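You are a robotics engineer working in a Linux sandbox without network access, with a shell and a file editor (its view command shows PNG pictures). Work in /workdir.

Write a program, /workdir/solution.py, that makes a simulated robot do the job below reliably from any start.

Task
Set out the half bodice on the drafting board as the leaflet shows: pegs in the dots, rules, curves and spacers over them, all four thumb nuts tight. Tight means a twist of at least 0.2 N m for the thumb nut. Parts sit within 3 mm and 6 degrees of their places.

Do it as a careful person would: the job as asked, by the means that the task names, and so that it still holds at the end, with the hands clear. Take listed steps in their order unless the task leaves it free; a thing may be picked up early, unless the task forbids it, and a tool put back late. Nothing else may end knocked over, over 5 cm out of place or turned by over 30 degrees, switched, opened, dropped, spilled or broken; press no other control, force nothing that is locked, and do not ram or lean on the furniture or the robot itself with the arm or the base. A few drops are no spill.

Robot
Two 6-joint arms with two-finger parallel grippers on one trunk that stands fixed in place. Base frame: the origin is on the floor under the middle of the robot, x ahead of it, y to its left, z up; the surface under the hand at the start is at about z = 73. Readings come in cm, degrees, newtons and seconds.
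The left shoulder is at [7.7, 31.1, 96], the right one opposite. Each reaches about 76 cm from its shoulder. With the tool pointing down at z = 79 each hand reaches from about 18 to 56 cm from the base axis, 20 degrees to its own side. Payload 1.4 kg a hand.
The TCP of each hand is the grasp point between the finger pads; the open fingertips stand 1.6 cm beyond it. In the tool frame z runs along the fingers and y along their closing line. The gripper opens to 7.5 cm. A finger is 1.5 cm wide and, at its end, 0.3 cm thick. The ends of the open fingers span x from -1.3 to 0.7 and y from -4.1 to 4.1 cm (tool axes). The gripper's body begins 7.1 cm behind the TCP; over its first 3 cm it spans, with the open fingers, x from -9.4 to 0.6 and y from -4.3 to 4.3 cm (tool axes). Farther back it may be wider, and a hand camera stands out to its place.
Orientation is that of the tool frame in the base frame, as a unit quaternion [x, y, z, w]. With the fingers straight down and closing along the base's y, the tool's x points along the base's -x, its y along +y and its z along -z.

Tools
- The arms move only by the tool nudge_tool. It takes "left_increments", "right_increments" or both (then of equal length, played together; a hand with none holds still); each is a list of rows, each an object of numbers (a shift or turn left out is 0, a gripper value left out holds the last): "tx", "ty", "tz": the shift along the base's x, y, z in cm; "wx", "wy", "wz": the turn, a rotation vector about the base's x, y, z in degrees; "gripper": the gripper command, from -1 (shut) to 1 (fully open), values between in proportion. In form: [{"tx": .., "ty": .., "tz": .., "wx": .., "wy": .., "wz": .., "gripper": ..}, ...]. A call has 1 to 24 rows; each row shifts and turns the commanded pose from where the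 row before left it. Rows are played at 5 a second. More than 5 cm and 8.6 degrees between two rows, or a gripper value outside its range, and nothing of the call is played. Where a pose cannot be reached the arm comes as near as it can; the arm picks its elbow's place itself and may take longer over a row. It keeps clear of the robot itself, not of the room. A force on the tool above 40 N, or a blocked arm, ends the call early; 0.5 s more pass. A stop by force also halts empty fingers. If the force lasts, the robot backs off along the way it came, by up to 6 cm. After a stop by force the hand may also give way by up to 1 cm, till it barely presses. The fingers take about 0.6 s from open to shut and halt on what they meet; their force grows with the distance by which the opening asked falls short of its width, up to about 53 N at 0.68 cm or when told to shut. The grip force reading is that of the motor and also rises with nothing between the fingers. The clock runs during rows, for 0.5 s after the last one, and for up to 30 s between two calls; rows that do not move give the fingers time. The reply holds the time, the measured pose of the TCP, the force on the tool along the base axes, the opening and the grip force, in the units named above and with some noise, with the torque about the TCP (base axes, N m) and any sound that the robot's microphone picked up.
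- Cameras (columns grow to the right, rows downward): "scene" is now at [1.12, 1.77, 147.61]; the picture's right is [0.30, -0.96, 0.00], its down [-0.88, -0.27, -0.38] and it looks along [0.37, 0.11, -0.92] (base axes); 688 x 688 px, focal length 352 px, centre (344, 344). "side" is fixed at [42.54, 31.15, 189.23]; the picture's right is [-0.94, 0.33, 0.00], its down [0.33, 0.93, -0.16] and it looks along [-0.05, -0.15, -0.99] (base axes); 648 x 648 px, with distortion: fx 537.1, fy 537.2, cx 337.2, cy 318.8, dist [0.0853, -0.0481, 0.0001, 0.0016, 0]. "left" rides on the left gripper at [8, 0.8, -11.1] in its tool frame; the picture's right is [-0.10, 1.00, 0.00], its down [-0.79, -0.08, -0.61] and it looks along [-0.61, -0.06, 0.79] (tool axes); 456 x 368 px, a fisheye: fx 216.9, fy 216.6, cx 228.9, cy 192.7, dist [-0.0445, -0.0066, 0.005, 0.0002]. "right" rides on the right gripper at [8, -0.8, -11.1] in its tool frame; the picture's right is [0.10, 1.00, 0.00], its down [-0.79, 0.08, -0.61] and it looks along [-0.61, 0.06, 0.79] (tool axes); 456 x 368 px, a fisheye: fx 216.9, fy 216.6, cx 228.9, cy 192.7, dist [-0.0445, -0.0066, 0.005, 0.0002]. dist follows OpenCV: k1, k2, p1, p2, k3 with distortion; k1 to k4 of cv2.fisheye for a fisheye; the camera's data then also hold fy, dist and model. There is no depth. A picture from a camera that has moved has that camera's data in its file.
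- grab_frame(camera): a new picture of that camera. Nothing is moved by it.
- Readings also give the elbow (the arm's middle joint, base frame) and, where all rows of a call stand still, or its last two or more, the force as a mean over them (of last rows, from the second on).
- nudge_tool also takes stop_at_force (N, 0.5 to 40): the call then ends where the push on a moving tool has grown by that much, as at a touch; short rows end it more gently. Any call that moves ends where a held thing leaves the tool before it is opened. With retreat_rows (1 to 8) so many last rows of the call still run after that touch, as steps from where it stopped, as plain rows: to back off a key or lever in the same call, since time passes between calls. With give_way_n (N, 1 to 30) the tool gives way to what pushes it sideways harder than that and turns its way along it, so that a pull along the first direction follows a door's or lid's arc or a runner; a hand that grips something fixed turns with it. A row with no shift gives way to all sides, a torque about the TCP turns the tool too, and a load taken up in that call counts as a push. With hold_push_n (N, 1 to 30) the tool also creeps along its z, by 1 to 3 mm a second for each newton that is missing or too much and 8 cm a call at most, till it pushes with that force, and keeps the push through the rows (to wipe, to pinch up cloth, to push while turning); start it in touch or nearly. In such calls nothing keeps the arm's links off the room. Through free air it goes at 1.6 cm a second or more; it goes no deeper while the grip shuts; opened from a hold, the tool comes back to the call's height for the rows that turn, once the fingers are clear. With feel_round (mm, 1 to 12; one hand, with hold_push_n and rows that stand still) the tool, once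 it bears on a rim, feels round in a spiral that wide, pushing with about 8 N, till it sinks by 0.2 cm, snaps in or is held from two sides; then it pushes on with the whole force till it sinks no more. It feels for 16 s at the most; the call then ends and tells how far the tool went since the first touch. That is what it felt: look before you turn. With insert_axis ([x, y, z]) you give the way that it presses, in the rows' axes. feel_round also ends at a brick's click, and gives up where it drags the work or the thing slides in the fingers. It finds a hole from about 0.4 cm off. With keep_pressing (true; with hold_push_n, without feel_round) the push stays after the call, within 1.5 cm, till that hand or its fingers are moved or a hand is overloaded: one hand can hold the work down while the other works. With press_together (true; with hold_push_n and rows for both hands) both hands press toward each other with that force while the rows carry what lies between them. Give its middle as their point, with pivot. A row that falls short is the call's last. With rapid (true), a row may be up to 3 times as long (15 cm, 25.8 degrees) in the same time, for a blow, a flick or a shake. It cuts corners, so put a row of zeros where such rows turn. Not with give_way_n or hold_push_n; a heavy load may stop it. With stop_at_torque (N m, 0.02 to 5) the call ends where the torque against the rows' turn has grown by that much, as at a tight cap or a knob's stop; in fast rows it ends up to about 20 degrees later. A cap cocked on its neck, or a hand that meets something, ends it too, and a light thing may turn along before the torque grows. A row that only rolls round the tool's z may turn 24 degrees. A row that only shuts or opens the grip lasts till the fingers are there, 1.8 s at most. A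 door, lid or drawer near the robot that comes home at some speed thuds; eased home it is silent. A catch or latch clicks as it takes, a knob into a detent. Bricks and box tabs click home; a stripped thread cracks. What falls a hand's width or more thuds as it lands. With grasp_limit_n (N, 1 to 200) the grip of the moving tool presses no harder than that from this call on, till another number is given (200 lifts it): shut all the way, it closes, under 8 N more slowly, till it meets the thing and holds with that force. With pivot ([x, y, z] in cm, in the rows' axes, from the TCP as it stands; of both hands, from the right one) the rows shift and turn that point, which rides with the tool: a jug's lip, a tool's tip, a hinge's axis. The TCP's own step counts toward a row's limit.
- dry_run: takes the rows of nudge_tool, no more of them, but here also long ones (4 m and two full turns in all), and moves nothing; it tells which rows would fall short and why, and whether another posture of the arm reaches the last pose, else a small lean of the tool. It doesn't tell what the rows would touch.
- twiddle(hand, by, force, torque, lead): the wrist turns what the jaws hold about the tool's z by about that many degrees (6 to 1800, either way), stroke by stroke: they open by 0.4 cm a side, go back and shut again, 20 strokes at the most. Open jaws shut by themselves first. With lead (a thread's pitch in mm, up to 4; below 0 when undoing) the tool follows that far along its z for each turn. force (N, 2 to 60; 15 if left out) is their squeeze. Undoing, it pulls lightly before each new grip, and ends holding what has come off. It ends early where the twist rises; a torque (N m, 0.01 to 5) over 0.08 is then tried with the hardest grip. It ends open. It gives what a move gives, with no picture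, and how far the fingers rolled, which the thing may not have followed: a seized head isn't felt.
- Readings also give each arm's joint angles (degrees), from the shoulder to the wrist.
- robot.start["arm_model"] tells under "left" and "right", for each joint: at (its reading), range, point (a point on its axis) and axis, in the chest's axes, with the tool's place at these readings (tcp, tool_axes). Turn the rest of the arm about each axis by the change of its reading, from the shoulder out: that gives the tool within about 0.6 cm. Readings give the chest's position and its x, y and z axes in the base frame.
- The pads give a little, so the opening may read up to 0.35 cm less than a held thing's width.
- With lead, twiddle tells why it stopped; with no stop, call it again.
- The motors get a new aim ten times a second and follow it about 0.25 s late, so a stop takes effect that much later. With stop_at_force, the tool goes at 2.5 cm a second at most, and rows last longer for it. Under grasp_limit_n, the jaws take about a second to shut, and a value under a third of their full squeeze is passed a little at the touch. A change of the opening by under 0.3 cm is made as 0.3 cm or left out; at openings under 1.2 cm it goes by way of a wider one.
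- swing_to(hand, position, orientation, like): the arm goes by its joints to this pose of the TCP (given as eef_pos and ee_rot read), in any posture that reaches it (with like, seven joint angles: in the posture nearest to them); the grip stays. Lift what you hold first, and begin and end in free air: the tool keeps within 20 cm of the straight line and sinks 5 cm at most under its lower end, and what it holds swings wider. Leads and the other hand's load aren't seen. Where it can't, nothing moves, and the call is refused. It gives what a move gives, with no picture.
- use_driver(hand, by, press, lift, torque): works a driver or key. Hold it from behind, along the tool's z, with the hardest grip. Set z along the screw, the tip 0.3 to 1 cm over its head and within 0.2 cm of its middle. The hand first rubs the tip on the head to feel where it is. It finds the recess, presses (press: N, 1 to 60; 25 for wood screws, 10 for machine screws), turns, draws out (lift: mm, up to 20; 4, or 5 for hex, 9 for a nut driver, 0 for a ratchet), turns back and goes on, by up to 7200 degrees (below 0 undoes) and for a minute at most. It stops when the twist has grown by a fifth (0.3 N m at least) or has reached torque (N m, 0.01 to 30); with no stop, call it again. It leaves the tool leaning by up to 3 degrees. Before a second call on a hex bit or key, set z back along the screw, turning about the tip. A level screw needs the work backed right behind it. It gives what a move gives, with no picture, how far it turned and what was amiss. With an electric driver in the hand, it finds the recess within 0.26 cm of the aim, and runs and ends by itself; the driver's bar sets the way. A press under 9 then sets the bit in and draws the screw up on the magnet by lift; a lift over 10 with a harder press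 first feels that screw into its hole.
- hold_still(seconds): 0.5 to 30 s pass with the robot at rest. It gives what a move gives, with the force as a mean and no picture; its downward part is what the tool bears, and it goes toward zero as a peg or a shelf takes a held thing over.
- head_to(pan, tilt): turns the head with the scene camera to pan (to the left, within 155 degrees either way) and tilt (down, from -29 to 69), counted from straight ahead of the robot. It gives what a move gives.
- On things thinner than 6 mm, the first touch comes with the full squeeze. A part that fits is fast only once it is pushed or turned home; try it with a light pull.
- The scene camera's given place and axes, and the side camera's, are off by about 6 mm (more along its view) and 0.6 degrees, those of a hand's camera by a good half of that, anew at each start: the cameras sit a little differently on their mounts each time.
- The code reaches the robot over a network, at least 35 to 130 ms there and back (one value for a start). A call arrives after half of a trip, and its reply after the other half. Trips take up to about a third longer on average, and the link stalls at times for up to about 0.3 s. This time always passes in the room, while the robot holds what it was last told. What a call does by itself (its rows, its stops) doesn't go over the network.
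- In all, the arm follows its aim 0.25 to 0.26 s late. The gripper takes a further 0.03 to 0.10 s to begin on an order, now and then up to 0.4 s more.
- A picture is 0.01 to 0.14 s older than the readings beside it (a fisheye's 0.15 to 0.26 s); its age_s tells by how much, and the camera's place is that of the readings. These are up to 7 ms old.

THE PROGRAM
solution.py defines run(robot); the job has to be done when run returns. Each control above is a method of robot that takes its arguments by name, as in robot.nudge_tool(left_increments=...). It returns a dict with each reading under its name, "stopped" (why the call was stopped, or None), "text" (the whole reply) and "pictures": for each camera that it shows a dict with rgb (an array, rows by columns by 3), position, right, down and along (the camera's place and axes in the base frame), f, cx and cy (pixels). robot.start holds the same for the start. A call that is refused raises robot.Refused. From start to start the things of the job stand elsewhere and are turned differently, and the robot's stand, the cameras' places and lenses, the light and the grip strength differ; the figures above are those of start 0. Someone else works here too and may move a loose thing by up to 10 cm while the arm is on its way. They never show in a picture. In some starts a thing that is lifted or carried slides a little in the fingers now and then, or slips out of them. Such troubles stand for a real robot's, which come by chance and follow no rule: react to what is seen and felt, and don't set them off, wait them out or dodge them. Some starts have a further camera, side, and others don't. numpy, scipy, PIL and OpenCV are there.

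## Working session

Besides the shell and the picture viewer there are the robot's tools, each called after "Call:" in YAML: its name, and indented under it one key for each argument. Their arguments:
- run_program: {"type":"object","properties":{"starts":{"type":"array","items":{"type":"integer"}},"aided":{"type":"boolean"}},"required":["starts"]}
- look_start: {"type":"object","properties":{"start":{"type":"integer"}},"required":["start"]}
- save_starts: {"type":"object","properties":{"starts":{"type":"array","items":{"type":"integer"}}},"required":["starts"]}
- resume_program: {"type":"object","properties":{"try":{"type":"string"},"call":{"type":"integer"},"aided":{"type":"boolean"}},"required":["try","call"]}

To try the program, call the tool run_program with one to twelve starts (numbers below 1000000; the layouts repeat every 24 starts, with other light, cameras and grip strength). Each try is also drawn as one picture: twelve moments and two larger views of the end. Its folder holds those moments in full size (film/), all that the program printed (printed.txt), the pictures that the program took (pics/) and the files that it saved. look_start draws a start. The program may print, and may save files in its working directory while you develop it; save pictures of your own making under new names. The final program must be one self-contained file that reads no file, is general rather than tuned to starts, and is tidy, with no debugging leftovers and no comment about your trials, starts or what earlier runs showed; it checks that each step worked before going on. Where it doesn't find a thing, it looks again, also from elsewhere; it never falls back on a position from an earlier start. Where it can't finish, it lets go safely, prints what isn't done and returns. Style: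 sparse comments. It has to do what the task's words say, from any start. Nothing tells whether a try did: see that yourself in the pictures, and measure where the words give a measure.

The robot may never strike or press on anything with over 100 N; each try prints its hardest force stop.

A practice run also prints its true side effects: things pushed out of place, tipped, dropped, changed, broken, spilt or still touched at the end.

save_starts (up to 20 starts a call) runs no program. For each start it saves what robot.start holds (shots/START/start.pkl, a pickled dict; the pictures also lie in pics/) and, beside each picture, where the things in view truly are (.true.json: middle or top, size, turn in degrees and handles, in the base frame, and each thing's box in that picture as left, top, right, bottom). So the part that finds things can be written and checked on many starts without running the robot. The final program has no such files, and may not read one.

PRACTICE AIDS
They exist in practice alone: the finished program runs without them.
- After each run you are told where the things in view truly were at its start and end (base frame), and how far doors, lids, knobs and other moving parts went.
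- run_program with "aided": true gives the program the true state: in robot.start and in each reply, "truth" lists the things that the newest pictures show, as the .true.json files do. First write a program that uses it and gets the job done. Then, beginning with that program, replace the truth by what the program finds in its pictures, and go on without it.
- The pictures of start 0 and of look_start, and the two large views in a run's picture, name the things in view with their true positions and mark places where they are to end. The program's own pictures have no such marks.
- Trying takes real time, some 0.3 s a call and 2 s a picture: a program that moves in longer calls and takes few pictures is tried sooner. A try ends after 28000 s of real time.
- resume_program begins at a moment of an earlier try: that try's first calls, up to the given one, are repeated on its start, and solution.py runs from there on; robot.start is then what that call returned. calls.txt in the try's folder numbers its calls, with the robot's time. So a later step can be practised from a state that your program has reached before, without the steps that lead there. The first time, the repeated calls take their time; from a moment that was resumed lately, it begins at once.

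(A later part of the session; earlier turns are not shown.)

```bash
cd /workdir && cat src/d_pic.py src/e_arm.py
```

```text
# ---------------------------------------------------------------- seeing

def summits(score, size, least, most=16):
    """Where the highest local peaks of a map lie, the best first."""
    peaks = np.argwhere((score == cv2.dilate(score, np.ones((size, size)))) & (score > least))
    return sorted(map(tuple, peaks), key=lambda p: -score[p])[:most]


class Picture:
    def __init__(self, data):
        self.rgb = data["rgb"].astype(np.float32)
        self.balance(self.rgb.reshape(-1, 3))
        self.f = np.array([data["f"], data.get("fy", data["f"])])
        self.c = np.array([data["cx"], data["cy"]])
        self.fisheye = np.array(data["dist"]) if data.get("model") == "fisheye" else None
        axes = Rotation.from_matrix(np.c_[data["right"], data["down"], data["along"]]).as_matrix()
        self.place = pose(axes, data["position"])
        self.open = np.zeros(self.grey.shape, np.uint8)
        self.open[4:-4, 4:-4] = 1
        if self.fisheye is not None:
            v, u = np.indices(self.grey.shape)
            self.open[np.hypot(u - self.c[0], v - self.c[1]) > 1.02 * self.f[0]] = 0

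    def balance(self, samples):
        """Take out the colour cast, given pixels that are mostly grey."""
        lit = samples[(samples.mean(1) > 30) & (samples.max(1) < 250)]
        if len(lit):
            self.rgb = self.rgb / np.median(lit / lit.mean(1, keepdims=True), 0)
        self.grey = self.rgb.mean(2)

    def bend(self, t):
        k, s = self.fisheye, t * t
        return 1 + s * (k[0] + s * (k[1] + s * (k[2] + s * k[3])))

    def project(self, X):
        if self.fisheye is None:
            return X[..., :2] / np.maximum(X[..., 2:], 1.0) * self.f + self.c
        r = np.hypot(X[..., 0], X[..., 1]) + 1e-9
        t = np.minimum(np.arctan2(r, X[..., 2]), 1.5)
        return X[..., :2] * (t * self.bend(t) / r)[..., None] * self.f + self.c

    def pixel(self, X):
        return self.project(apply(inv(self.place), X))

    @staticmethod
    def sample(image, uv):
        uv = np.atleast_2d(uv).astype(np.float32)
        return cv2.remap(image, uv.reshape(len(uv), -1, 2), None, cv2.INTER_LINEAR).reshape(uv.shape[:-1] + image.shape[2:])

    def span(self, length, z):
        """About how many pixels a length at height z covers."""
        return int(length * self.f[0] / (self.place[2, 3] - z)) | 1

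    def shows(self, X):
        return self.sample(self.open, self.pixel(X)) > 0

    def hide_hull(self, X, grow=3):
        hull = cv2.convexHull(np.rint(self.pixel(X)).astype(np.int32))
        cv2.fillConvexPoly(self.open, hull, 0)
        cv2.polylines(self.open, [hull], True, 0, 2 * grow)

    def colour(self, hue, pure=False):
        """How much of this hue each pixel holds; greys give 0. With pure, shading and neighbouring hues are left out."""
        a, b = self.rgb @ np.float32([0.707, -0.707, 0]), self.rgb @ np.float32([0.408, 0.408, -0.816])
        c, s = float(np.cos(rad(hue))), float(np.sin(rad(hue)))
        along, across = a * c + b * s, b * c - a * s
        if not pure:
            return np.maximum(along - 0.7 * np.abs(across), 0)
        below, above = (float(np.tan(rad(gap))) for gap in HUE_GAPS[hue])
        return np.maximum(along - np.maximum(across / above, -across / below), 0) / (self.grey + 15)

    def patches(self, hue, size):
        """Near 1 where this hue is at its strongest within size pixels, 0 where it is missing."""
        amount = self.colour(hue, True)
        return amount / (cv2.dilate(cv2.blur(amount, (3, 3)), np.ones((size, size))) + 0.04)

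    def dark_marks(self, size):
        closed = cv2.morphologyEx(self.grey, cv2.MORPH_CLOSE, np.ones((size, size)))
        return (closed - self.grey) / (closed + 20)

    def contrast(self):
        level = np.log(self.grey + 20)
        return np.clip(level - cv2.GaussianBlur(level, (0, 0), 3), -0.15, 0.15)

    def search(self, layers, z, area, yaws, step=0.3):
        """Slide weighted point patterns over the plane at height z. Gives the best score and pose at each place."""
        half = int(max(norm(X[:, :2], axis=1).max() for _, X, _ in layers) / step) + 2
        xs, ys = (np.arange(lo - half * step, hi + half * step, step) for lo, hi in area)
        uv = self.pixel(vec(xs[:, None], ys, z))
        seen = self.sample(self.open, uv)
        view = np.dstack([cv2.GaussianBlur(self.sample(image, uv) * seen, (0, 0), 0.7) for image, _, _ in layers])
        best = None
        for yaw in yaws:
            pattern = np.zeros((2 * half + 1, 2 * half + 1, len(layers)), np.float32)
            for k, (_, X, weights) in enumerate(layers):
                i, j = np.rint(X @ about(2, yaw)[:2].T / step + half).astype(int).T
                np.add.at(pattern, (i, j, k), weights)
            score = cv2.matchTemplate(view, pattern, cv2.TM_CCORR)
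            if best is None:
                best, turn = score, np.full(score.shape, yaw)
            turn[score > best] = yaw
            best = np.maximum(best, score)
        return [(best[i, j], flat(xs[i + half], ys[j + half], z, turn[i, j])) for i, j in summits(best, 7, -np.inf)]

    def edge_axes(self, T, X, D):
        """The pixels of an outline, and there the ways along it and outward."""
        uv = self.pixel(apply(T, X))
        t = unit(self.pixel(apply(T, X + 0.01 * D)) - uv)
        return uv, t, t[:, ::-1] * (-1, 1)

    def trace(self, image, T, X, D, reach, least, ridge=False, own=None):
        """Look across an outline for where image falls outward, for a dark line, or for any change in a colour image.

        With own, only places count where that falls outward too.
        """
        keep = self.shows(apply(T, X)) if len(X) else np.zeros(0, bool)
        X, D = X[keep], D[keep]
        if not len(X):
            return X, X[:, :2], X[:, :2], np.zeros(0, bool)
        uv, t, n = self.edge_axes(T, X, D)
        s = np.arange(-reach - 3, reach + 3.01, 0.25)
        m = len(s) - 24

        def across(values):
            profile = sum(self.sample(values, (uv + k * t)[:, None] + s[:, None] * n[:, None]) for k in (-1, 0, 1)) / 3
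            return lambda k: profile[:, 12 + k:12 + k + m]

        at = across(image)
        if ridge:
            high, low = np.minimum(at(-10), at(10)), (at(-2) + at(0) + at(2)) / 3
            score = at(-8) + at(8) - at(-2) - at(2)
        elif image.ndim == 3:
            high, low = norm(at(-6) - at(6), axis=2), 0
            score = norm(at(-3) + at(-1) - at(1) - at(3), axis=2)
        else:
            high, low = at(-6), at(6)
            score = at(-4) + at(-2) - at(2) - at(4)
        good = high - low > least[0] + least[1] * np.maximum(high, low)
        if own is not None:
            at = across(own)
            good &= at(-8) > 1.3 * at(8) + 0.03
        good[:, 1:-1] &= (score[:, 1:-1] >= score[:, :-2]) & (score[:, 1:-1] >= score[:, 2:])
        good[:, [0, -1]] = False
        i, j = np.arange(len(X)), np.argmax(good * score / (1 + (s[12:-12] / reach) ** 2), 1).clip(1, m - 2)
        a, b, c = score[i, j - 1], score[i, j], score[i, j + 1]
        off = s[12 + j] + 0.25 * np.clip((a - c) / (2 * (a - 2 * b + c) - 1e-6), -0.5, 0.5)
        return X, uv + off[:, None] * n, n, good[i, j]

    def peg_tip(self, T, ahead):
        """How far along ahead a peg's tip lies from where T has it: the gold is followed to its end."""
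        X, D = PEG.tip(apply(inv(T), self.place[:3, 3]))
        uv, _, n = self.edge_axes(T, X, D)
        s = np.arange(-0.6 * norm(uv[4] - self.pixel(apply(T, PEG_LENGTH / 2 * UP))), 14, 0.2)
        at = uv + s[:, None, None] * n[4]
        gold = self.sample(self.colour(GOLD, True), at[:, 2:7]).mean(1)
        last = s[np.cumsum(np.minimum(gold, 0.3) - np.clip(0.25 * gold[:15].mean(), 0.05, 0.14)).argmax()]
        step = norm(self.sample(self.rgb, at - 0.8 * n) - self.sample(self.rgb, at + 0.8 * n), axis=2)
        score = (step / (step + 40)).mean(1) * np.exp(-((s - last) / 3) ** 2)
        return s[score.argmax()] / ((self.pixel(apply(T, X[4]) + 0.1 * ahead) - uv[4]) @ n[4] * 10)

    def fit(self, start, frame, doubt, edges, reaches):
        """Move a model from start till its edges lie on the picture's.

        doubt: how far it may turn about and shift along the axes of frame. Gives the pose, the share of the
        visible edge points that agree, and their number.
        """
        T, total, prior = start, np.zeros(6), 1 / np.square(doubt)
        for reach in reaches:
            X, U, n, found = joined(edges(T, reach))
            if found.sum() < 6:
                return start, 0.0, 0
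            for _ in range(3):
                P = apply(T, X)
                uv = self.pixel(P)
                r = np.sum((uv - U) * n, 1)
                G = np.stack([np.sum((self.pixel(P + 1e-3 * e) - uv) * n, 1) * 1e3 for e in frame[:3, :3].T], 1)
                J = np.c_[np.cross(apply(inv(frame), P), G), G]
                w = found / (1 + (r / (0.4 * reach)) ** 2) ** 2 / (0.45 * reach) ** 2
                H = J.T @ (J * w[:, None]) + np.diag(prior)
                total -= np.linalg.solve(H, J.T @ (w * r) + prior * total)
                T = frame @ pose(rot(total[:3]), total[3:]) @ inv(frame) @ start
        agree = found & (np.abs(r) < 0.8)
        return T, agree.mean(), int(agree.sum())

    def fit_board(self, start, frame, doubt, reaches):
        white = self.rgb.min(2)

        def edges(T, reach):
            eye = apply(inv(T), self.place[:3, 3])
            X, D = BOARD_RIM
            sheer = np.sum((eye - X) * np.cross(D, UP), 1) < 0
            return [self.trace(white, T, *LINES, reach, (4, 0.1), ridge=True),
                    self.trace(white, T, DOT_RIMS[0], -DOT_RIMS[1], min(reach, 3), (8, 0.25)),
                    self.trace(white, T, X[sheer], D[sheer], reach, (4, 0.1))]

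        return self.fit(start, frame, doubt, edges, reaches)

    def fit_part(self, shape, start, frame, doubt, reaches, floor=0):
        own = None if shape is SPACER else self.colour(shape.hue, True)

        def edges(T, reach):
            eye = apply(inv(T), self.place[:3, 3])
            X, D = shape.silhouette(eye)
            shown = apply(T, X)[:, 2] > floor
            X, D = X[shown], D[shown]
            if shape is SPACER:
                return [self.trace(self.grey, T, X, -D, min(reach, 2.5), (5, 0.1)),
                        self.trace(self.grey, T, *shape.wall_top(eye), min(reach, 2), (12, 0.25)),
                        self.trace(self.rgb, T, *shape.hole_rims(), min(reach, 2), (12, 0))]
            if reach > 3:
                return [self.trace(own, T, X, D, reach, (0.04, 0.25))]
            holes = [] if shape is PEG else [self.trace(self.rgb, T, *shape.hole_rims(), reach, (12, 0))]
            return [self.trace(self.rgb, T, X, D, reach, (10, 0), own=own)] + holes

        return self.fit(start, frame, doubt, edges, reaches)

    def find_board(self, yaws):
        X, D = BOARD_RIM
        out = 0.6 * np.cross(D, UP)
        marks = np.vstack([LINES[0], np.repeat(list(PINS.values()), 8, 0)])
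        layers = [(self.dark_marks(7), marks, 3 / len(marks)),
                  (4 * self.contrast(), np.vstack([X - out, X + out]), np.repeat([1, -1], len(X)) / len(X))]
        return self.search(layers, TOP, ((18, 58), (-20, 50)), yaws)[0][1]

    def aim_at_board(self, board):
        """Turn the camera by a few degrees so that the board's lines fall on dark lines of the picture."""
        dark = (self.dark_marks(7) > 0.2) & (cv2.dilate(self.grey, np.ones((5, 5))) > 90) & (self.open > 0)
        nearness = np.exp(-cv2.distanceTransform((~dark).astype(np.uint8), cv2.DIST_L2, 3) ** 2 / 18)
        turns = rot(rad(grid(np.arange(-9, 9.1, 0.75), np.arange(-9, 9.1, 0.75), np.arange(-6, 7, 2))))
        P = apply(inv(self.place) @ board, LINES[0][::2])
        score = self.sample(nearness, self.project(P @ turns)).sum(1)
        self.place = self.place @ pose(turns[score.argmax()])

    def fingertip(self, tool, opening, side):
        """The pixel of a finger's front corner, where it stands against something bright."""
        tip, root = self.pixel(apply(tool, [fingertip(opening, side), (0.2, side * (opening / 2 + 0.3), -1.3)]))
        way = unit(tip - root)
        along, across = np.arange(-22, 14, 0.25), np.arange(-14, 14, 0.25)
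        uv = tip + along[:, None, None] * way + across[:, None] * way[::-1] * (-1, 1)
        patch = self.sample(self.grey, uv)
        dark, bright = np.percentile(patch[:24], 10), np.median(patch[-60:])
        labels = cv2.connectedComponents((patch < (dark + bright) / 2).astype(np.uint8))[1]
        finger = labels == np.bincount(labels[:8].ravel(), labels[:8].ravel() > 0).argmax()
        end = np.flatnonzero(finger.any(1))[-1]
        if bright < 1.8 * dark or not 30 < end < len(along) - 4 or finger[end - 6].sum() > 28:
            return None
        return uv[end, 0] + (np.nonzero(finger[end - 8:end + 1])[1].mean() * (uv[0, 1] - uv[0, 0]))


def fingertip(opening, side):
    return vec(0.62, side * (opening / 2 + 0.1), 1.55)


# ---------------------------------------------------------------- moving

# What the readings miss: joint offsets, sag under gravity, the foot's lean and place, the camera's mount.
USUAL_ERRORS = np.r_[np.zeros(6), 0.006, 0.018, 0.14, np.zeros(11)]
DOWN = np.eye(6)[1]
ERROR_SPREAD = np.r_[rad([0.8, 1, 1.2, 3, 1.5, 3]), 0.004, 0.012, 0.07, rad([0.4, 0.7]), 1.5, 1, 0.7, rad([0.35] * 3), 0.3, 0.3, 0.6]


class Arm:
    """One arm: its readings, a calibrated model of where it truly is, and aims that take up its joints' friction."""

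    def __init__(self, robot, hand):
        self.robot, self.hand = robot, hand
        start = robot.start
        self.side = 1 if hand == "left" else -1
        self.foot = np.array(start["arm_model"][hand]["point"][0]) * (1, 1, 0) + start["chest position"]
        self.q = np.zeros(6)
        self.read(start)
        self.aim = self.reading
        self.given_mount = inv(self.reading) @ Picture(start["pictures"][hand]).place
        self.set_errors(USUAL_ERRORS)
        self.bias, self.wrist_lag = np.zeros(6), FRICTION.copy()
        self.parked = self.astray = False
        self.load = self.gripped = self.origin = None

    def read(self, reply):
        h, s = self.hand, -self.side
        self.reply = reply
        self.opening = reply[h + "_gripper_width"]
        self.reading = pose(Rotation.from_quat(reply[h + "_ee_rot"]).as_matrix(), reply[h + "_eef_pos"])
        q = rad((np.array(reply[h + "_joint angles"])[[0, 1, 3, 4, 5, 6]] - (0, 0, 0, 0, 90, 0)) * (s, 1, 1, 1, s, s))
        J = jacobian(q, np.zeros((1, 3)))[0]
        miss = self.reading[:3, 3] - self.foot - chain(q)[2][:3, 3]
        q += J.T @ np.linalg.solve(J @ J.T + 100 * np.eye(3), miss)
        self.q = np.clip(self.q, q - BACKLASH, q + BACKLASH)

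    def set_errors(self, x):
        self.errors = x
        self.stand = pose(rot([x[9], x[10], 0]), self.foot + x[11:14])
        self.mount = self.given_mount @ pose(rot(x[14:17]), x[17:20])

    def sag(self, q):
        axes, places, T = chain(q)
        shoulder, elbow, wrist = (places[..., j, :] for j in (1, 2, 3))
        masses = [(shoulder + elbow) / 2, elbow, wrist, T[..., :3, 3] - 11 * T[..., :3, 2] - 4 * T[..., :3, 0]]
        out = self.errors[:6] + 0 * q
        for j, weights in ((1, (1.0, 0.8, 1.1, 0.9)), (2, (0, 0, 1.1, 0.9)), (3, (0, 0, 0, 0.9))):
            lever = sum(w * (m - places[..., j, :]) for w, m in zip(weights, masses))
            out[..., j] += self.errors[5 + j] * np.sum(np.cross(UP, lever) * axes[..., j, :], -1) / 100
        return out

    def true(self, q):
        return self.stand @ chain(q + self.sag(q))[2]

    def solve(self, T, rounds=3):
        q = exact = unchain(inv(self.stand) @ T)
        for _ in range(rounds):
            q = exact - self.sag(q)
        return q

    @property
    def tool(self):
        return self.true(self.q)

    def calibrate(self, views, board, board_doubt):
        """Fit the errors to views of the board and of the fingertips, some of them in touch with the board.

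        Gives the board's pose and how many views agree.
        """
        Q, seen = np.array([v.q for v in views]), np.array([v.board for v in views])
        tips = [(fingertip(v.opening, side), uv) for v in views for side, uv in v.tips if uv is not None]
        usual = np.r_[USUAL_ERRORS, board[:2, 3], yaw_of(board)]
        spread = np.r_[ERROR_SPREAD, board_doubt, board_doubt, board_doubt / 80]

        def misses(x):
            self.set_errors(x[:-3])
            D = inv(self.true(Q) @ self.mount) @ flat(x[-3], x[-2], TOP, x[-1]) @ inv(seen)
            at_tips = [(views[0].project(apply(inv(self.mount), X)) - uv) / 0.5 for X, uv in tips]
            touches = [lowest_corner(inv(self.mount @ v.board), v.opening) / 0.04 for v in views if v.touching]
            return np.concatenate([D[:, :3, 3].ravel() / 0.05, deg(rotvec(D[:, :3, :3])).ravel() / 0.1, *at_tips, touches])

        def costs(z):
            m = misses(usual + z * spread)
            drift = (self.true(Q) - chain(Q)[2])[:, :3, 3].mean(0) - self.foot
            return np.r_[np.sign(m) * 2 * np.sqrt(np.log1p(m * m / 4)), z, drift / 0.5]

        x = usual + spread * least_squares(costs, (np.r_[self.errors, usual[-3:]] - usual) / spread).x
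        agree = norm(misses(x)[:3 * len(views)].reshape(-1, 3), axis=1) < 4
        return flat(x[-3], x[-2], TOP, x[-1]), agree.sum()

    def send(self, aims, opening=None, regrip=None, **options):
        """Play joint aims; with regrip the jaws open that wide for them and shut again. False if the robot stopped on the way."""
        if self.astray:
            self.find_aim()
        rows, stride = [], 3 if options.get("rapid") else 1
        for A in shift(self.foot) @ chain(np.asarray(aims))[2]:
            step = np.r_[A[:3, 3] - self.aim[:3, 3], deg(rotvec(A[:3, :3] @ self.aim[:3, :3].T))]
            n = int(max(norm(step[:3]) / 4.9, norm(step[3:]) / 8.5) / stride) + 1
            step = np.round(step / n, 2)
            rows += [dict(zip(("tx", "ty", "tz", "wx", "wy", "wz"), map(float, step))) for _ in range(n)]
            self.aim = pose(rot(n * rad(step[3:])) @ self.aim[:3, :3], self.aim[:3, 3] + n * step[:3])
        if opening is not None:
            rows[0]["gripper"] = float(np.clip(opening / 3.75 - 1, -1, 1))
        if regrip is not None:
            rows = [{"gripper": regrip / 3.75 - 1}, *rows, {"gripper": -1.0}]
        for k in range(0, len(rows), 24):
            reply = self.robot.nudge_tool(**{self.hand + "_increments": rows[k:k + 24]}, **options)
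            cut_short = bool(reply["stopped"]) or "out of reach" in reply["text"]
            if cut_short:
                note("SHORT", k, len(rows), [l for l in reply["text"].split("\n") if not l.startswith(("left_", "right_", "chest", "head", "time"))], deg(self.q).round())  #D
                break
        self.read(reply)
        if cut_short:
            self.aim, self.astray = self.reading, "torque" not in (reply["stopped"] or "")
        return not cut_short

    def find_aim(self):
        """After a call was cut short the commanded pose is only roughly known: set it anew."""
        goal = shift(self.foot) @ chain(self.q + self.bias)[2]
        try:
            self.robot.swing_to(hand=self.hand, position=goal[:3, 3].tolist(),
                                orientation=Rotation.from_matrix(goal[:3, :3]).as_quat().tolist())
            self.aim, self.astray = goal, False
        except self.robot.Refused:
            note("NO SWING")  #D
            self.aim = self.reading

    def follow(self, path, rest=2, free=True, **options):
        """Play joint targets, each aim leading its joint by the friction in the direction it travels."""
        at, run, aims = self.q, np.zeros(6), []
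        for q in path:
            step = np.where(np.abs(q - at) > rad(0.06), q - at, 0)
            at, run = at + step, np.where(step * run < 0, 0, run) + step
            aims.append(q + self.bias + np.sign(run) * FRICTION)
            self.q = np.clip(self.q, q - rad(0.7), q + rad(0.7))
        done = self.send(aims + aims[-1:] * rest, **options)
        if done and rest and free:
            self.bias += 0.5 * (np.abs(run) > rad(1.2)) * np.clip(path[-1] - self.q, -rad(0.8), rad(0.8))
            self.bias = self.bias.clip(-rad(2), rad(2))
        return done

    def line(self, T, speed=2.0, **options):
        A = self.tool
        span = max(norm(T[:3, 3] - A[:3, 3]), deg(norm(rotvec(T[:3, :3] @ A[:3, :3].T))) / 3) / speed
        return self.follow(self.solve(between(A, T, eased(int(1.5 * span) + 2))), **options)

    def hold(self, rows=2, **options):
        """Stand still with the aims in the middle of the friction."""
        return self.send([self.q + self.bias] * rows, **options)

    def raised(self, T, gap, points):
        """The pose from which the shoulder alone lowers points of the tool's frame by gap, so that the tool comes to T."""
        q = self.solve(T)
        return self.true(q + DOWN * gap / jacobian(q, points)[:, 2, 1].mean())

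    def arc_misses(self, q, points, targets):
        """By how much points of the tool's frame would pass their targets if the shoulder alone lowered them."""
        for _ in range(2):
            way = jacobian(q, points)[:, :, 1]
            off = apply(self.true(q), points) - targets
            turn = -off[:, 2:] / way[:, 2:]
            q = q + DOWN * turn.mean()
        return (off + way * turn)[:, :2]

    def wrist_step(self, points, targets):
        """The wrist's turns that mend those misses, how far each moves the points, and how far all together do."""
        miss = self.arc_misses(self.q, points, targets).ravel()
        J = np.stack([self.arc_misses(self.q + 1e-3 * e, points, targets).ravel() - miss for e in np.eye(6)[3:]], 1) * 1e3
        step = -np.linalg.solve(J.T @ J + np.diag([1, 1, 1 if len(points) > 1 else 1e4]), J.T @ miss)
        return step, norm((J * step).reshape(-1, 2, 3), axis=1).max(0), norm((J @ step).reshape(-1, 2), axis=1).max()

    def trim(self, points, targets, within):
        """Mend the misses by the wrist. A joint sticks under a small step, so it backs off and lands anew till it is right."""
        for _ in range(12):
            step, effects, miss = self.wrist_step(points, targets)
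            if miss < within or np.abs(step).max() > rad(2):
                break
            moving = np.r_[0, 0, 0, effects >= min(0.65 * within, effects.max())]
            goal = self.q + moving * np.r_[0, 0, 0, step]
            back, home = goal + self.bias - moving * (FRICTION + rad(2.2)), goal + self.bias + moving * self.wrist_lag
            self.q = self.q - moving * rad(3)
            self.send([back, back, home, home, home])
            self.wrist_lag += 0.3 * moving * np.clip(goal - self.q, -rad(0.5), rad(0.5))

    def dip(self, point, z, force=4.0):
        """Lower a point of the tool's frame to height z by the shoulder alone, pressing lightly. Gives its height."""
        lever = -jacobian(self.q, [point])[0, 2, 1]
        spare = force * lever / STIFFNESS[1]
        height = apply(self.tool, point)[2]
        for _ in range(6):
            turn = max(min((height - z) / lever, spare + 0.4 / lever), spare)
            self.follow(self.q + np.outer((0.4, 0.7, 1), DOWN * turn), rest=1, free=False)
            before, height = height, apply(self.tool, point)[2]
            if height < z + 0.15 or height > before - 0.07:
                break
        return height

    def touch(self, z):
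        """Set the fingertips down lightly on a surface at about height z. Gives how far over z they stop."""
        corners = finger_points(self.opening, FINGER[:1])
        corner = corners[apply(self.tool, corners)[:, 2].argmin()]
        return self.dip(corner, z - 0.8, force=2.5) - z

    def rock(self, point, sideways, down=3.0):
        """Press a point of the tool's frame down, and push it to and fro with the wrist in four directions."""
        J = jacobian(self.q, [point])[0]
        ways = apply(flat(0, 0, 0, yaw_of(self.tool)), [(1, 0, 0), (0, 1, 0), (0.7, 0.7, 0), (-0.7, 0.7, 0)])
        forces = sideways * np.array([0.6, 1, 0.3, -0.3, -1, -0.6])[:, None] * ways[:, None]
        aims = []
        for force in forces.reshape(-1, 3):
            leads = np.outer(np.linspace(1, 0, 9), force * (1, 1, 0)) @ J - down * J[2]
            options = self.q + self.bias + leads / STIFFNESS + np.sign(leads) * FRICTION * (0, 1, 0, 1, 1, 1)
            room = off_plate(apply(shift(self.foot) @ chain(options)[2], BODY))
            aims.append(options[np.argmax(room >= min(0.7, room[-1]))])
        self.send(aims)

    def look(self):
        picture = Picture(self.robot.grab_frame(camera=self.hand)["pictures"][self.hand])
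        tool = self.tool
        picture.q, picture.opening, picture.place = self.q, self.opening, tool @ self.mount
        for side in (-1, 1):
            for k in (0, 4, 6):
                picture.hide_hull(apply(tool, finger_points(self.opening, FINGER[k:k + (5 if k == 0 else 3)], [side])), 2)
        picture.hide_hull(apply(tool, np.vstack([HOUSING * (1, 1.3, 1), grid((-8, 0), (-4, 4), (-20,))])))
        return picture
```

```bash
cd /workdir && cat src/f_table.py
```

```text
# ---------------------------------------------------------------- what stands where

WORK_AREA = ((14, 82), (-55, 84))
LEAFLET = box(6.0, 22.0) + (5.2, 0, 0)
LEAFLET_TOP = TABLE + 36
CARRY = TOP + 6.0


class Thing:
    def __init__(self, name, shape, pose=None):
        self.name, self.shape, self.pose = name, shape, pose
        self.lifted, self.place = False, None
        self.turned, self.spared, self.tight = 0.0, 0, False


class Relief:
    """Heights of everything on the table, also widened by some margins."""
    STEP, CORNER, MARGINS = 0.2, np.array([-30.0, -90.0]), (0.2, 0.4, 0.6, 1.2)

    def __init__(self, solids):
        z = np.full((650, 1000), TABLE, np.float32)
        for outline, top in sorted(solids, key=lambda solid: solid[1]):
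            cells = np.rint(((outline[:, :2] - self.CORNER) / self.STEP - 0.5)[:, ::-1] * 16).astype(np.int32)
            cv2.fillPoly(z, [cells], float(top), shift=4)
        sizes = [2 * round(m / self.STEP) - 1 for m in self.MARGINS]
        self.maps = [cv2.dilate(z, cv2.getStructuringElement(cv2.MORPH_ELLIPSE, (s, s))) for s in sizes]

    def depth(self, X, level):
        """How deep the deepest of each set of points lies in something."""
        cell = ((X[..., :2] - self.CORNER) / self.STEP).astype(int)
        return (self.maps[level][cell[..., 0].clip(0, 649), cell[..., 1].clip(0, 999)] - X[..., 2]).max(-1)

    def crowding(self, T, opening):
        """What it costs to have the hand at each of the poses T; infinite where it would touch something."""
        tips, roots = apply(T, finger_points(opening, FINGER[:5])), apply(T, finger_points(opening, FINGER[5:]))
        body = apply(T, BODY)
        hit = (self.depth(tips, 0) > 0.25) | (self.depth(roots, 2) > -0.2) | (self.depth(body, 2) > 0.1)
        tight = 4.0 * (self.depth(tips, 1) > 0.25) + 1.5 * (self.depth(tips, 2) > 0.25)
        tight += 2.0 * (self.depth(roots, 3) > -0.5) + 2.0 * (self.depth(body, 3) > -1.5)
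        room = off_plate(np.concatenate([roots, body], -2))
        return np.where(hit | (room < 0.3), np.inf, tight + 4 * np.maximum(1.8 - room, 0) ** 2)


def hide_thing(picture, shape, T, margin=0.3):
    X = apply(T, shape.core)
    sizes = 1.2 * picture.f[0] * (shape.width / 2 + margin) / norm(X - picture.place[:3, 3], axis=1)
    for uv, size in zip(np.rint(picture.pixel(X)).astype(int), sizes):
        cv2.circle(picture.open, uv.tolist(), int(size) + 2, 0, -1)


def hide_prism(picture, outline, low, high):
    X = resample(outline, 2.0)[0] * (1, 1, 0)
    picture.hide_hull(np.vstack([X + low * UP, X + high * UP]), 1)


def band(X, D, inside, outside):
    """Points just inside an outline, which count for it, and just outside, which count against it."""
    out = np.cross(D, UP)
    return np.vstack([X - inside * out, X + outside * out]), np.repeat([1, -1], len(X)) / len(X)


def find_slabs(picture, shape, area, z, yaws=None):
    """Scores and poses of where such a rule or curve may lie at height z, the best first."""
    X, weights = band(shape.outline, shape.ways, 0.45, 0.7)
    layers = [(np.minimum(picture.patches(shape.hue, picture.span(5, z)) / 0.6, 1) - 0.5, X, weights)]
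    if yaws is None:
        yaws = rad(np.arange(0, 180 if shape.reversible or shape.lopsided else 360, 3))
    return [(score, levelled(T, z)) for score, T in picture.search(layers, z + 0.7 * THICK, area, yaws) if score > 0.3]


def match_rims(picture, shape, known, radius):
    """The same for a nut or spacer near known, by its rims alone: a spacer's top may gleam like the table."""
    eye, steps = apply(inv(known), picture.place[:3, 3]), np.arange(-radius, radius, 0.08)
    offsets = vec(steps[:, None], steps, 0)
    level = np.log(picture.rgb.max(2) + 20) / 0.3 if shape is SPACER else picture.colour(GOLD) / -15

    def rises(X, D):
        n = picture.edge_axes(known, X, D)[2]
        uv = picture.pixel(apply(known, X) + offsets[:, :, None])
        rise = picture.sample(level, uv + 1.3 * n) - picture.sample(level, uv - 1.3 * n)
        return np.clip(rise, -1, 1) * picture.sample(picture.open, uv)

    rims = [rises(*shape.silhouette(eye))]
    if shape is SPACER:
        rims.append(np.abs(rises(*shape.hole_rims())))
        if len(shape.wall_top(eye)[0]):
            rims.append(-rises(*shape.wall_top(eye)))
    score = np.concatenate(rims, 2).mean(2).astype(np.float32)
    return [(score[p], shift(known[:3, 3] + offsets[p])) for p in summits(score, 21, 0.25)]


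def find_discs(picture, shape, area, z):
    """The same anywhere in an area: a nut or spacer stands out from the ground on nearly all sides."""
    step, radius = 0.15, shape.width / 2
    xs, ys = (np.arange(lo - 3, hi + 3, step) for lo, hi in area)
    uv = picture.pixel(vec(xs[:, None], ys, z + 0.6 * shape.height))
    if shape is SPACER:
        image = -np.log(picture.rgb.max(2) + 10) - 0.5 * np.ptp(picture.rgb, axis=2) / (picture.grey + 15)
    else:
        image = picture.patches(GOLD, picture.span(5, z))
    view, seen = cv2.GaussianBlur(picture.sample(image, uv), (0, 0), 1.3), picture.sample(picture.open, uv) > 0
    steps = []
    for way in ring(0, 1, 16)[0][:, :2]:
        inner, outer = (-np.rint(way * r / step).astype(int) for r in (0.62 * radius, radius + 0.75))
        steps.append((np.roll(view, inner, (0, 1)) - np.roll(view, outer, (0, 1))) * np.roll(seen, inner, (0, 1)))
    score = cv2.GaussianBlur(np.sort(np.minimum(steps, 0.7), 0)[2:8].mean(0), (0, 0), 1)[20:-20, 20:-20]
    spots = [shift((xs[i + 20], ys[j + 20], z)) for i, j in summits(score, 21, 0.1, 50)]
    return sorted((match for T in spots for match in match_rims(picture, shape, T, 0.5)[:1]), key=lambda match: -match[0])


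def find_leaflet(picture, board):
    y = np.arange(-25, 25.1, 0.5)
    weights = np.where(np.abs(y) < 21.3, 1.0, -1.0) / len(y)
    layers = [(picture.contrast(), np.vstack([vec(0.5, y, 0), vec(-0.7, y, 0)]), np.r_[weights, -weights])]
    return picture.search(layers, TABLE, ((board[0, 3] + 19, 78), (-20, 50)), rad(np.arange(-24, 25, 1.5)))[0][1]


def find_rack(picture):
    X, weights = band(*resample(RACK, 0.4), 0.6, 1.3)
    layers = [(np.minimum(picture.colour(WOOD, True) / 0.13, 1) - 0.5, X, weights)]
    score, T = picture.search(layers, RACK_TOP - 0.6, WORK_AREA, rad(np.arange(0, 180, 2)))[0]
    return levelled(T, TABLE) if score > 0.35 else None


def polar(arm, T):
    """A tool pose as reach, heading, height, yaw from that heading, tilt and roll."""
    x, y, z = T[:3, 3] - arm.foot * (1, 1, 0)
    heading = np.arctan2(y, x)
    yaw, pitch, roll = Rotation.from_matrix(T[:3, :3] @ about(1, np.pi)).as_euler("ZYX")
    return np.array([np.hypot(x, y), heading, z, wrap(yaw - heading), -pitch, roll])


def from_polar(arm, c):
    r, heading, z, yaw, tilt, roll = np.moveaxis(np.asarray(c, float), -1, 0)
    R = about(2, heading + yaw) @ about(1, -tilt) @ about(0, roll) @ about(1, np.pi)
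    return pose(R, vec(r * np.cos(heading), r * np.sin(heading), z) + arm.foot * (1, 1, 0))


class Table:
    """The robot's knowledge of the table, and its ways of moving and looking over it."""

    def __init__(self, robot):
        self.robot = robot
        self.arms = [Arm(robot, "left"), Arm(robot, "right")]
        self.board = self.leaflet = self.rack = None
        self.scene_error = np.eye(4)
        self.things = []

    def relief(self, without=None):
        solids = []
        if self.board is not None:
            solids += [(apply(self.board, BOARD), TOP), (apply(self.leaflet, LEAFLET), LEAFLET_TOP)]
            solids += [(apply(self.board, PEG.outline + STUDS[s]), TOP + STUD_HEIGHT[s]) for s in STUDS]
        if self.rack is not None:
            solids.append((apply(self.rack, RACK), RACK_TOP))
        for thing in self.things:
            if thing is not without and thing.pose is not None:
                X = apply(thing.pose, thing.shape.outline + thing.shape.height * UP)
                solids.append((X, X[:, 2].max()))
        return Relief(solids)

    def travel(self, arm, T, opening=None):
        """Swing round the arm's foot to T, drawing in or rising where something is in the way."""
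        for other in self.arms:
            if other is not arm and not other.parked and not arm.parked is None:
                self.park(other)
        arm.parked = False
        a, b = polar(arm, arm.tool), polar(arm, T)
        relief = self.relief(arm.load and arm.load[0])
        fingers = finger_points(max(arm.opening, opening or 0), FINGER[::2])
        carried = fingers[:1] if arm.load is None else apply(arm.load[1], arm.load[0].shape.outline[::3])
        t = np.linspace(0, 1, 41)[:, None]
        hump = np.minimum(1, 4 * np.minimum(t, 1 - t))
        options = []
        for inward, upward in ((0, 0), (0, 3), (4, 1), (-4, 1), (8, 2), (0, 8), (-8, 4), (14, 4), (8, 10), (20, 8)):
            s = t if inward == upward == 0 else np.clip(1.3 * t - 0.15, 0, 1)
            path = from_polar(arm, a + s * (b - a) + np.sin(hump * np.pi / 2) * (-inward, 0, upward, 0, 0, 0))
            hand, load = apply(path, np.vstack([fingers, BODY])), apply(path, carried)
            faults = np.maximum(-slack(arm.solve(path, 1)), 0) + np.maximum(relief.depth(hand, 3) + 1.0, 0)
            faults += np.maximum(relief.depth(load, 3) + 1.0, 0)
            faults += np.maximum(1.2 - np.minimum(off_plate(hand), off_plate(load, PLATE_Z[0] - 1.3)), 0)
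            options.append((faults[2:-2].sum() + 0.01 * len(options), path))
            if options[-1][0] < 0.2:
                break
        q = arm.solve(min(options, key=lambda option: option[0])[1])
        strides = np.abs(deg(np.diff(q, axis=0))) / (4.5, 4.5, 6, 6, 6, 7)
        s = np.r_[0, np.cumsum(strides.max(1) + 1e-6)]
        at = s[-1] * eased(int(1.4 * s[-1]) + 3)
        if not arm.follow(np.stack([np.interp(at, s, joint) for joint in q.T], 1), opening=opening):
            raise Trouble(f"the {arm.hand} arm was stopped on its way: {arm.reply['stopped']}")

    def park(self, arm):
        arm.parked = None
        self.travel(arm, from_polar(arm, (29, arm.side * rad(85), 97, 0, 0, 0)))
        arm.parked = True

    def park_all(self):
        for arm in self.arms:
            if not arm.parked:
                self.park(arm)

    def scene(self):
        self.park_all()
        picture = Picture(self.robot.grab_frame(camera="scene")["pictures"]["scene"])
        picture.place = picture.place @ self.scene_error
        u, v = picture.pixel(grid(range(22, 58), range(-35, 65), [TABLE])).astype(int).clip(0, len(picture.grey) - 1).T
        picture.balance(picture.rgb[v, u])
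        hide_prism(picture, box(PLATE_X, PLATE_Y), *PLATE_Z)
        return picture

    def hide_known(self, picture, without=None, only_placed=False):
        for thing in self.things:
            if thing is not without and thing.pose is not None and (thing.place is not None or not only_placed):
                hide_thing(picture, thing.shape, thing.pose)

    def see_board(self, picture, wide=False):
        """The board's pose as this hand picture shows it; None if it is not made out."""
        camera = picture.place
        frame = shift(camera[:3, 3] + 14 * camera[:3, 2])
        doubt, reaches = np.r_[[rad(0.3)] * 3, 0.4, 0.4, 0.15], (7, 4, 2, 1.5)
        if wide:
            picture.aim_at_board(self.board)
            doubt, reaches = np.r_[[rad(4)] * 3, 2, 2, 2], (10, 8, 6, 4, 2, 1.5)
        T, share, count = picture.fit_board(self.board, frame, doubt, reaches)
        T, picture.place = camera @ inv(picture.place) @ T, camera
        picture.quality = share, count  #D
        enough = count > 90 and share > 0.6 if wide else count > 6 and share > 0.5
        return T if enough else None

    def board_in_view(self, arm, T):
        """How much of the board's drawing the hand camera sees from each of the tool poses T."""
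        X = apply(inv(T @ arm.mount) @ self.board, LINES[0][::4])
        uv = Picture(self.robot.start["pictures"][arm.hand]).project(X)
        return ((norm(uv - (228, 140), axis=-1) < 170) & (np.abs(uv[..., 1] - 110) < 100) & (norm(X, axis=-1) < 38)).mean(1)

    def viewpoints(self, arm, count):
        """Poses, as unlike as can be, from which the hand camera sees much of the board."""
        n, rng = 6000, np.random.default_rng(0)
        T = from_polar(arm, rng.uniform((22, -1.1, 84, -1.8, -0.25, 0), (60, 1.3, 91, 1.8, 0.65, 0), (n, 6)))
        q, seen, hand = arm.solve(T, 1), self.board_in_view(arm, T), apply(T, BODY)
        free = (slack(q) > 4) & (self.relief().depth(hand + (4, 0, 0), 3) < -6) & (hand[..., 0].min(1) > PLATE_X + 1)
        good = np.flatnonzero(free & (seen >= min(0.5, np.sort(seen[free])[-60])))
        chosen = [good[np.argmax(seen[good] + 0.02 * T[good, 2, 3] - 0.2 * np.abs(q[good, 5]))]]
        spread = q[good] * (1, 2, 1, 2, 2, 1)
        while len(chosen) < count:
            gaps = norm(spread[:, None] - q[chosen] * (1, 2, 1, 2, 2, 1), axis=2).min(1)
            chosen.append(good[gaps.argmax()])
        return T[chosen]

    def touching_poses(self, arm):
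        """Two poses with the fingertips on the bare board and much of its drawing in view."""
        x, y, yaw = grid(np.arange(-16, 20, 3), np.arange(-9, 13, 3), rad(np.arange(0, 360, 20))).T
        T = self.board @ flat(x, y, 0, yaw) @ hand_over(rad(10))
        costs = pose_costs(arm, self.relief(), T, 4.0) - 8 * self.board_in_view(arm, T)
        first = T[costs.argmin()]
        return first, T[(costs + 10 * (norm((T - first)[:, :3, 3], axis=1) < 5)).argmin()]

    def view_board(self, arm, touching=False):
        view = arm.look()
        seen = self.see_board(view, wide=True)
        if seen is None:
            return []
        view.board, view.touching = inv(view.place) @ seen, touching
        view.tips = [(side, view.fingertip(arm.tool, view.opening, side)) for side in (-1, 1) if not touching]
        return [view]

    def calibrate(self, arm, board_doubt):
        views, agree = [], 0
        for k, T in enumerate(self.viewpoints(arm, 18)):
            self.travel(arm, T, opening=(7.5, 2.5)[k % 2])
            arm.hold()
            views += self.view_board(arm)
            if views:
                board, agree = arm.calibrate(views, self.board, board_doubt)
            if agree >= 10:
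                break
        if agree < 6:
            raise Trouble(f"the {arm.hand} hand's camera does not make out the board")
        given, self.board = self.board, board
        for T in self.touching_poses(arm):
            self.travel(arm, lift(6) @ T, opening=2.5)
            arm.line(lift(0.4) @ T)
            touching = abs(arm.touch(TOP)) < 0.55
            views += self.view_board(arm, touching)
            note("touch", touching, lowest_corner(arm.tool, arm.opening) - TOP, lowest_corner(inv(arm.mount @ views[-1].board), arm.opening), views[-1].quality)  #D
            arm.line(lift(6) @ T, rest=0)
        self.board = arm.calibrate(views, given, board_doubt)[0]
        note("calibrated", [lowest_corner(inv(arm.mount @ v.board), v.opening).round(3) for v in views if v.touching], deg(arm.errors[:6]), arm.errors[17:])  #D

    def move_board(self, board):
        self.board = levelled(board, TOP)
        for thing in self.things:
            if thing.place is not None:
                thing.pose = self.board @ thing.place.pose

    def follow_board(self, picture):
        """Check in a head picture whether the board has been pushed. True if so."""
        everything = picture.open.copy()
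        self.hide_known(picture, only_placed=True)
        doubt = (1e-4, 1e-4, 0.03, 0.5, 0.5, 1e-3)
        fits = [picture.fit_board(self.board, self.board, doubt, (4, 3, 2, 1.5))]
        picture.open = everything
        if fits[0][1] < 0.6:
            guess = picture.find_board(yaw_of(self.board) + rad(np.arange(-40, 41, 2)))
            fits += [picture.fit_board(start, start, doubt, (4, 3, 2, 1.5)) for start in (guess, self.board)]
            fits = fits[1:2] if fits[1][2] > 1.3 * fits[2][2] + 10 else fits[:0]
        note("follow", [f[1:] for f in fits], [norm(apply(f[0], BOARD) - apply(self.board, BOARD), axis=1).max() for f in fits])  #D
        moved = bool(fits) and norm(apply(fits[0][0], BOARD) - apply(self.board, BOARD), axis=1).max() > 0.7
        if moved:
            self.move_board(fits[0][0])
        return moved

    def survey(self):
        """Find the board and the leaflet, calibrate both arms and the head camera on the board."""
        picture = self.scene()
        self.board = picture.find_board(rad(np.arange(0, 360, 2)))
        self.leaflet = find_leaflet(picture, self.board)
        doubt = (1e-4, 1e-4, 0.03, 0.5, 0.5, 1e-3)
        self.board = levelled(picture.fit_board(self.board, self.board, doubt, (4, 3, 2, 1.5))[0], TOP)
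        self.calibrate(self.arms[0], 1.0)
        self.calibrate(self.arms[1], 0.02)
        doubt = np.r_[[rad(0.6)] * 3, 0.6, 0.6, 0.9]
        seen = picture.fit_board(self.board, picture.place, doubt, (8, 6, 4, 2, 1.5))[0]
        self.scene_error = inv(picture.place) @ self.board @ inv(seen) @ picture.place
        picture.place = picture.place @ self.scene_error
        self.leaflet = find_leaflet(picture, self.board)
```

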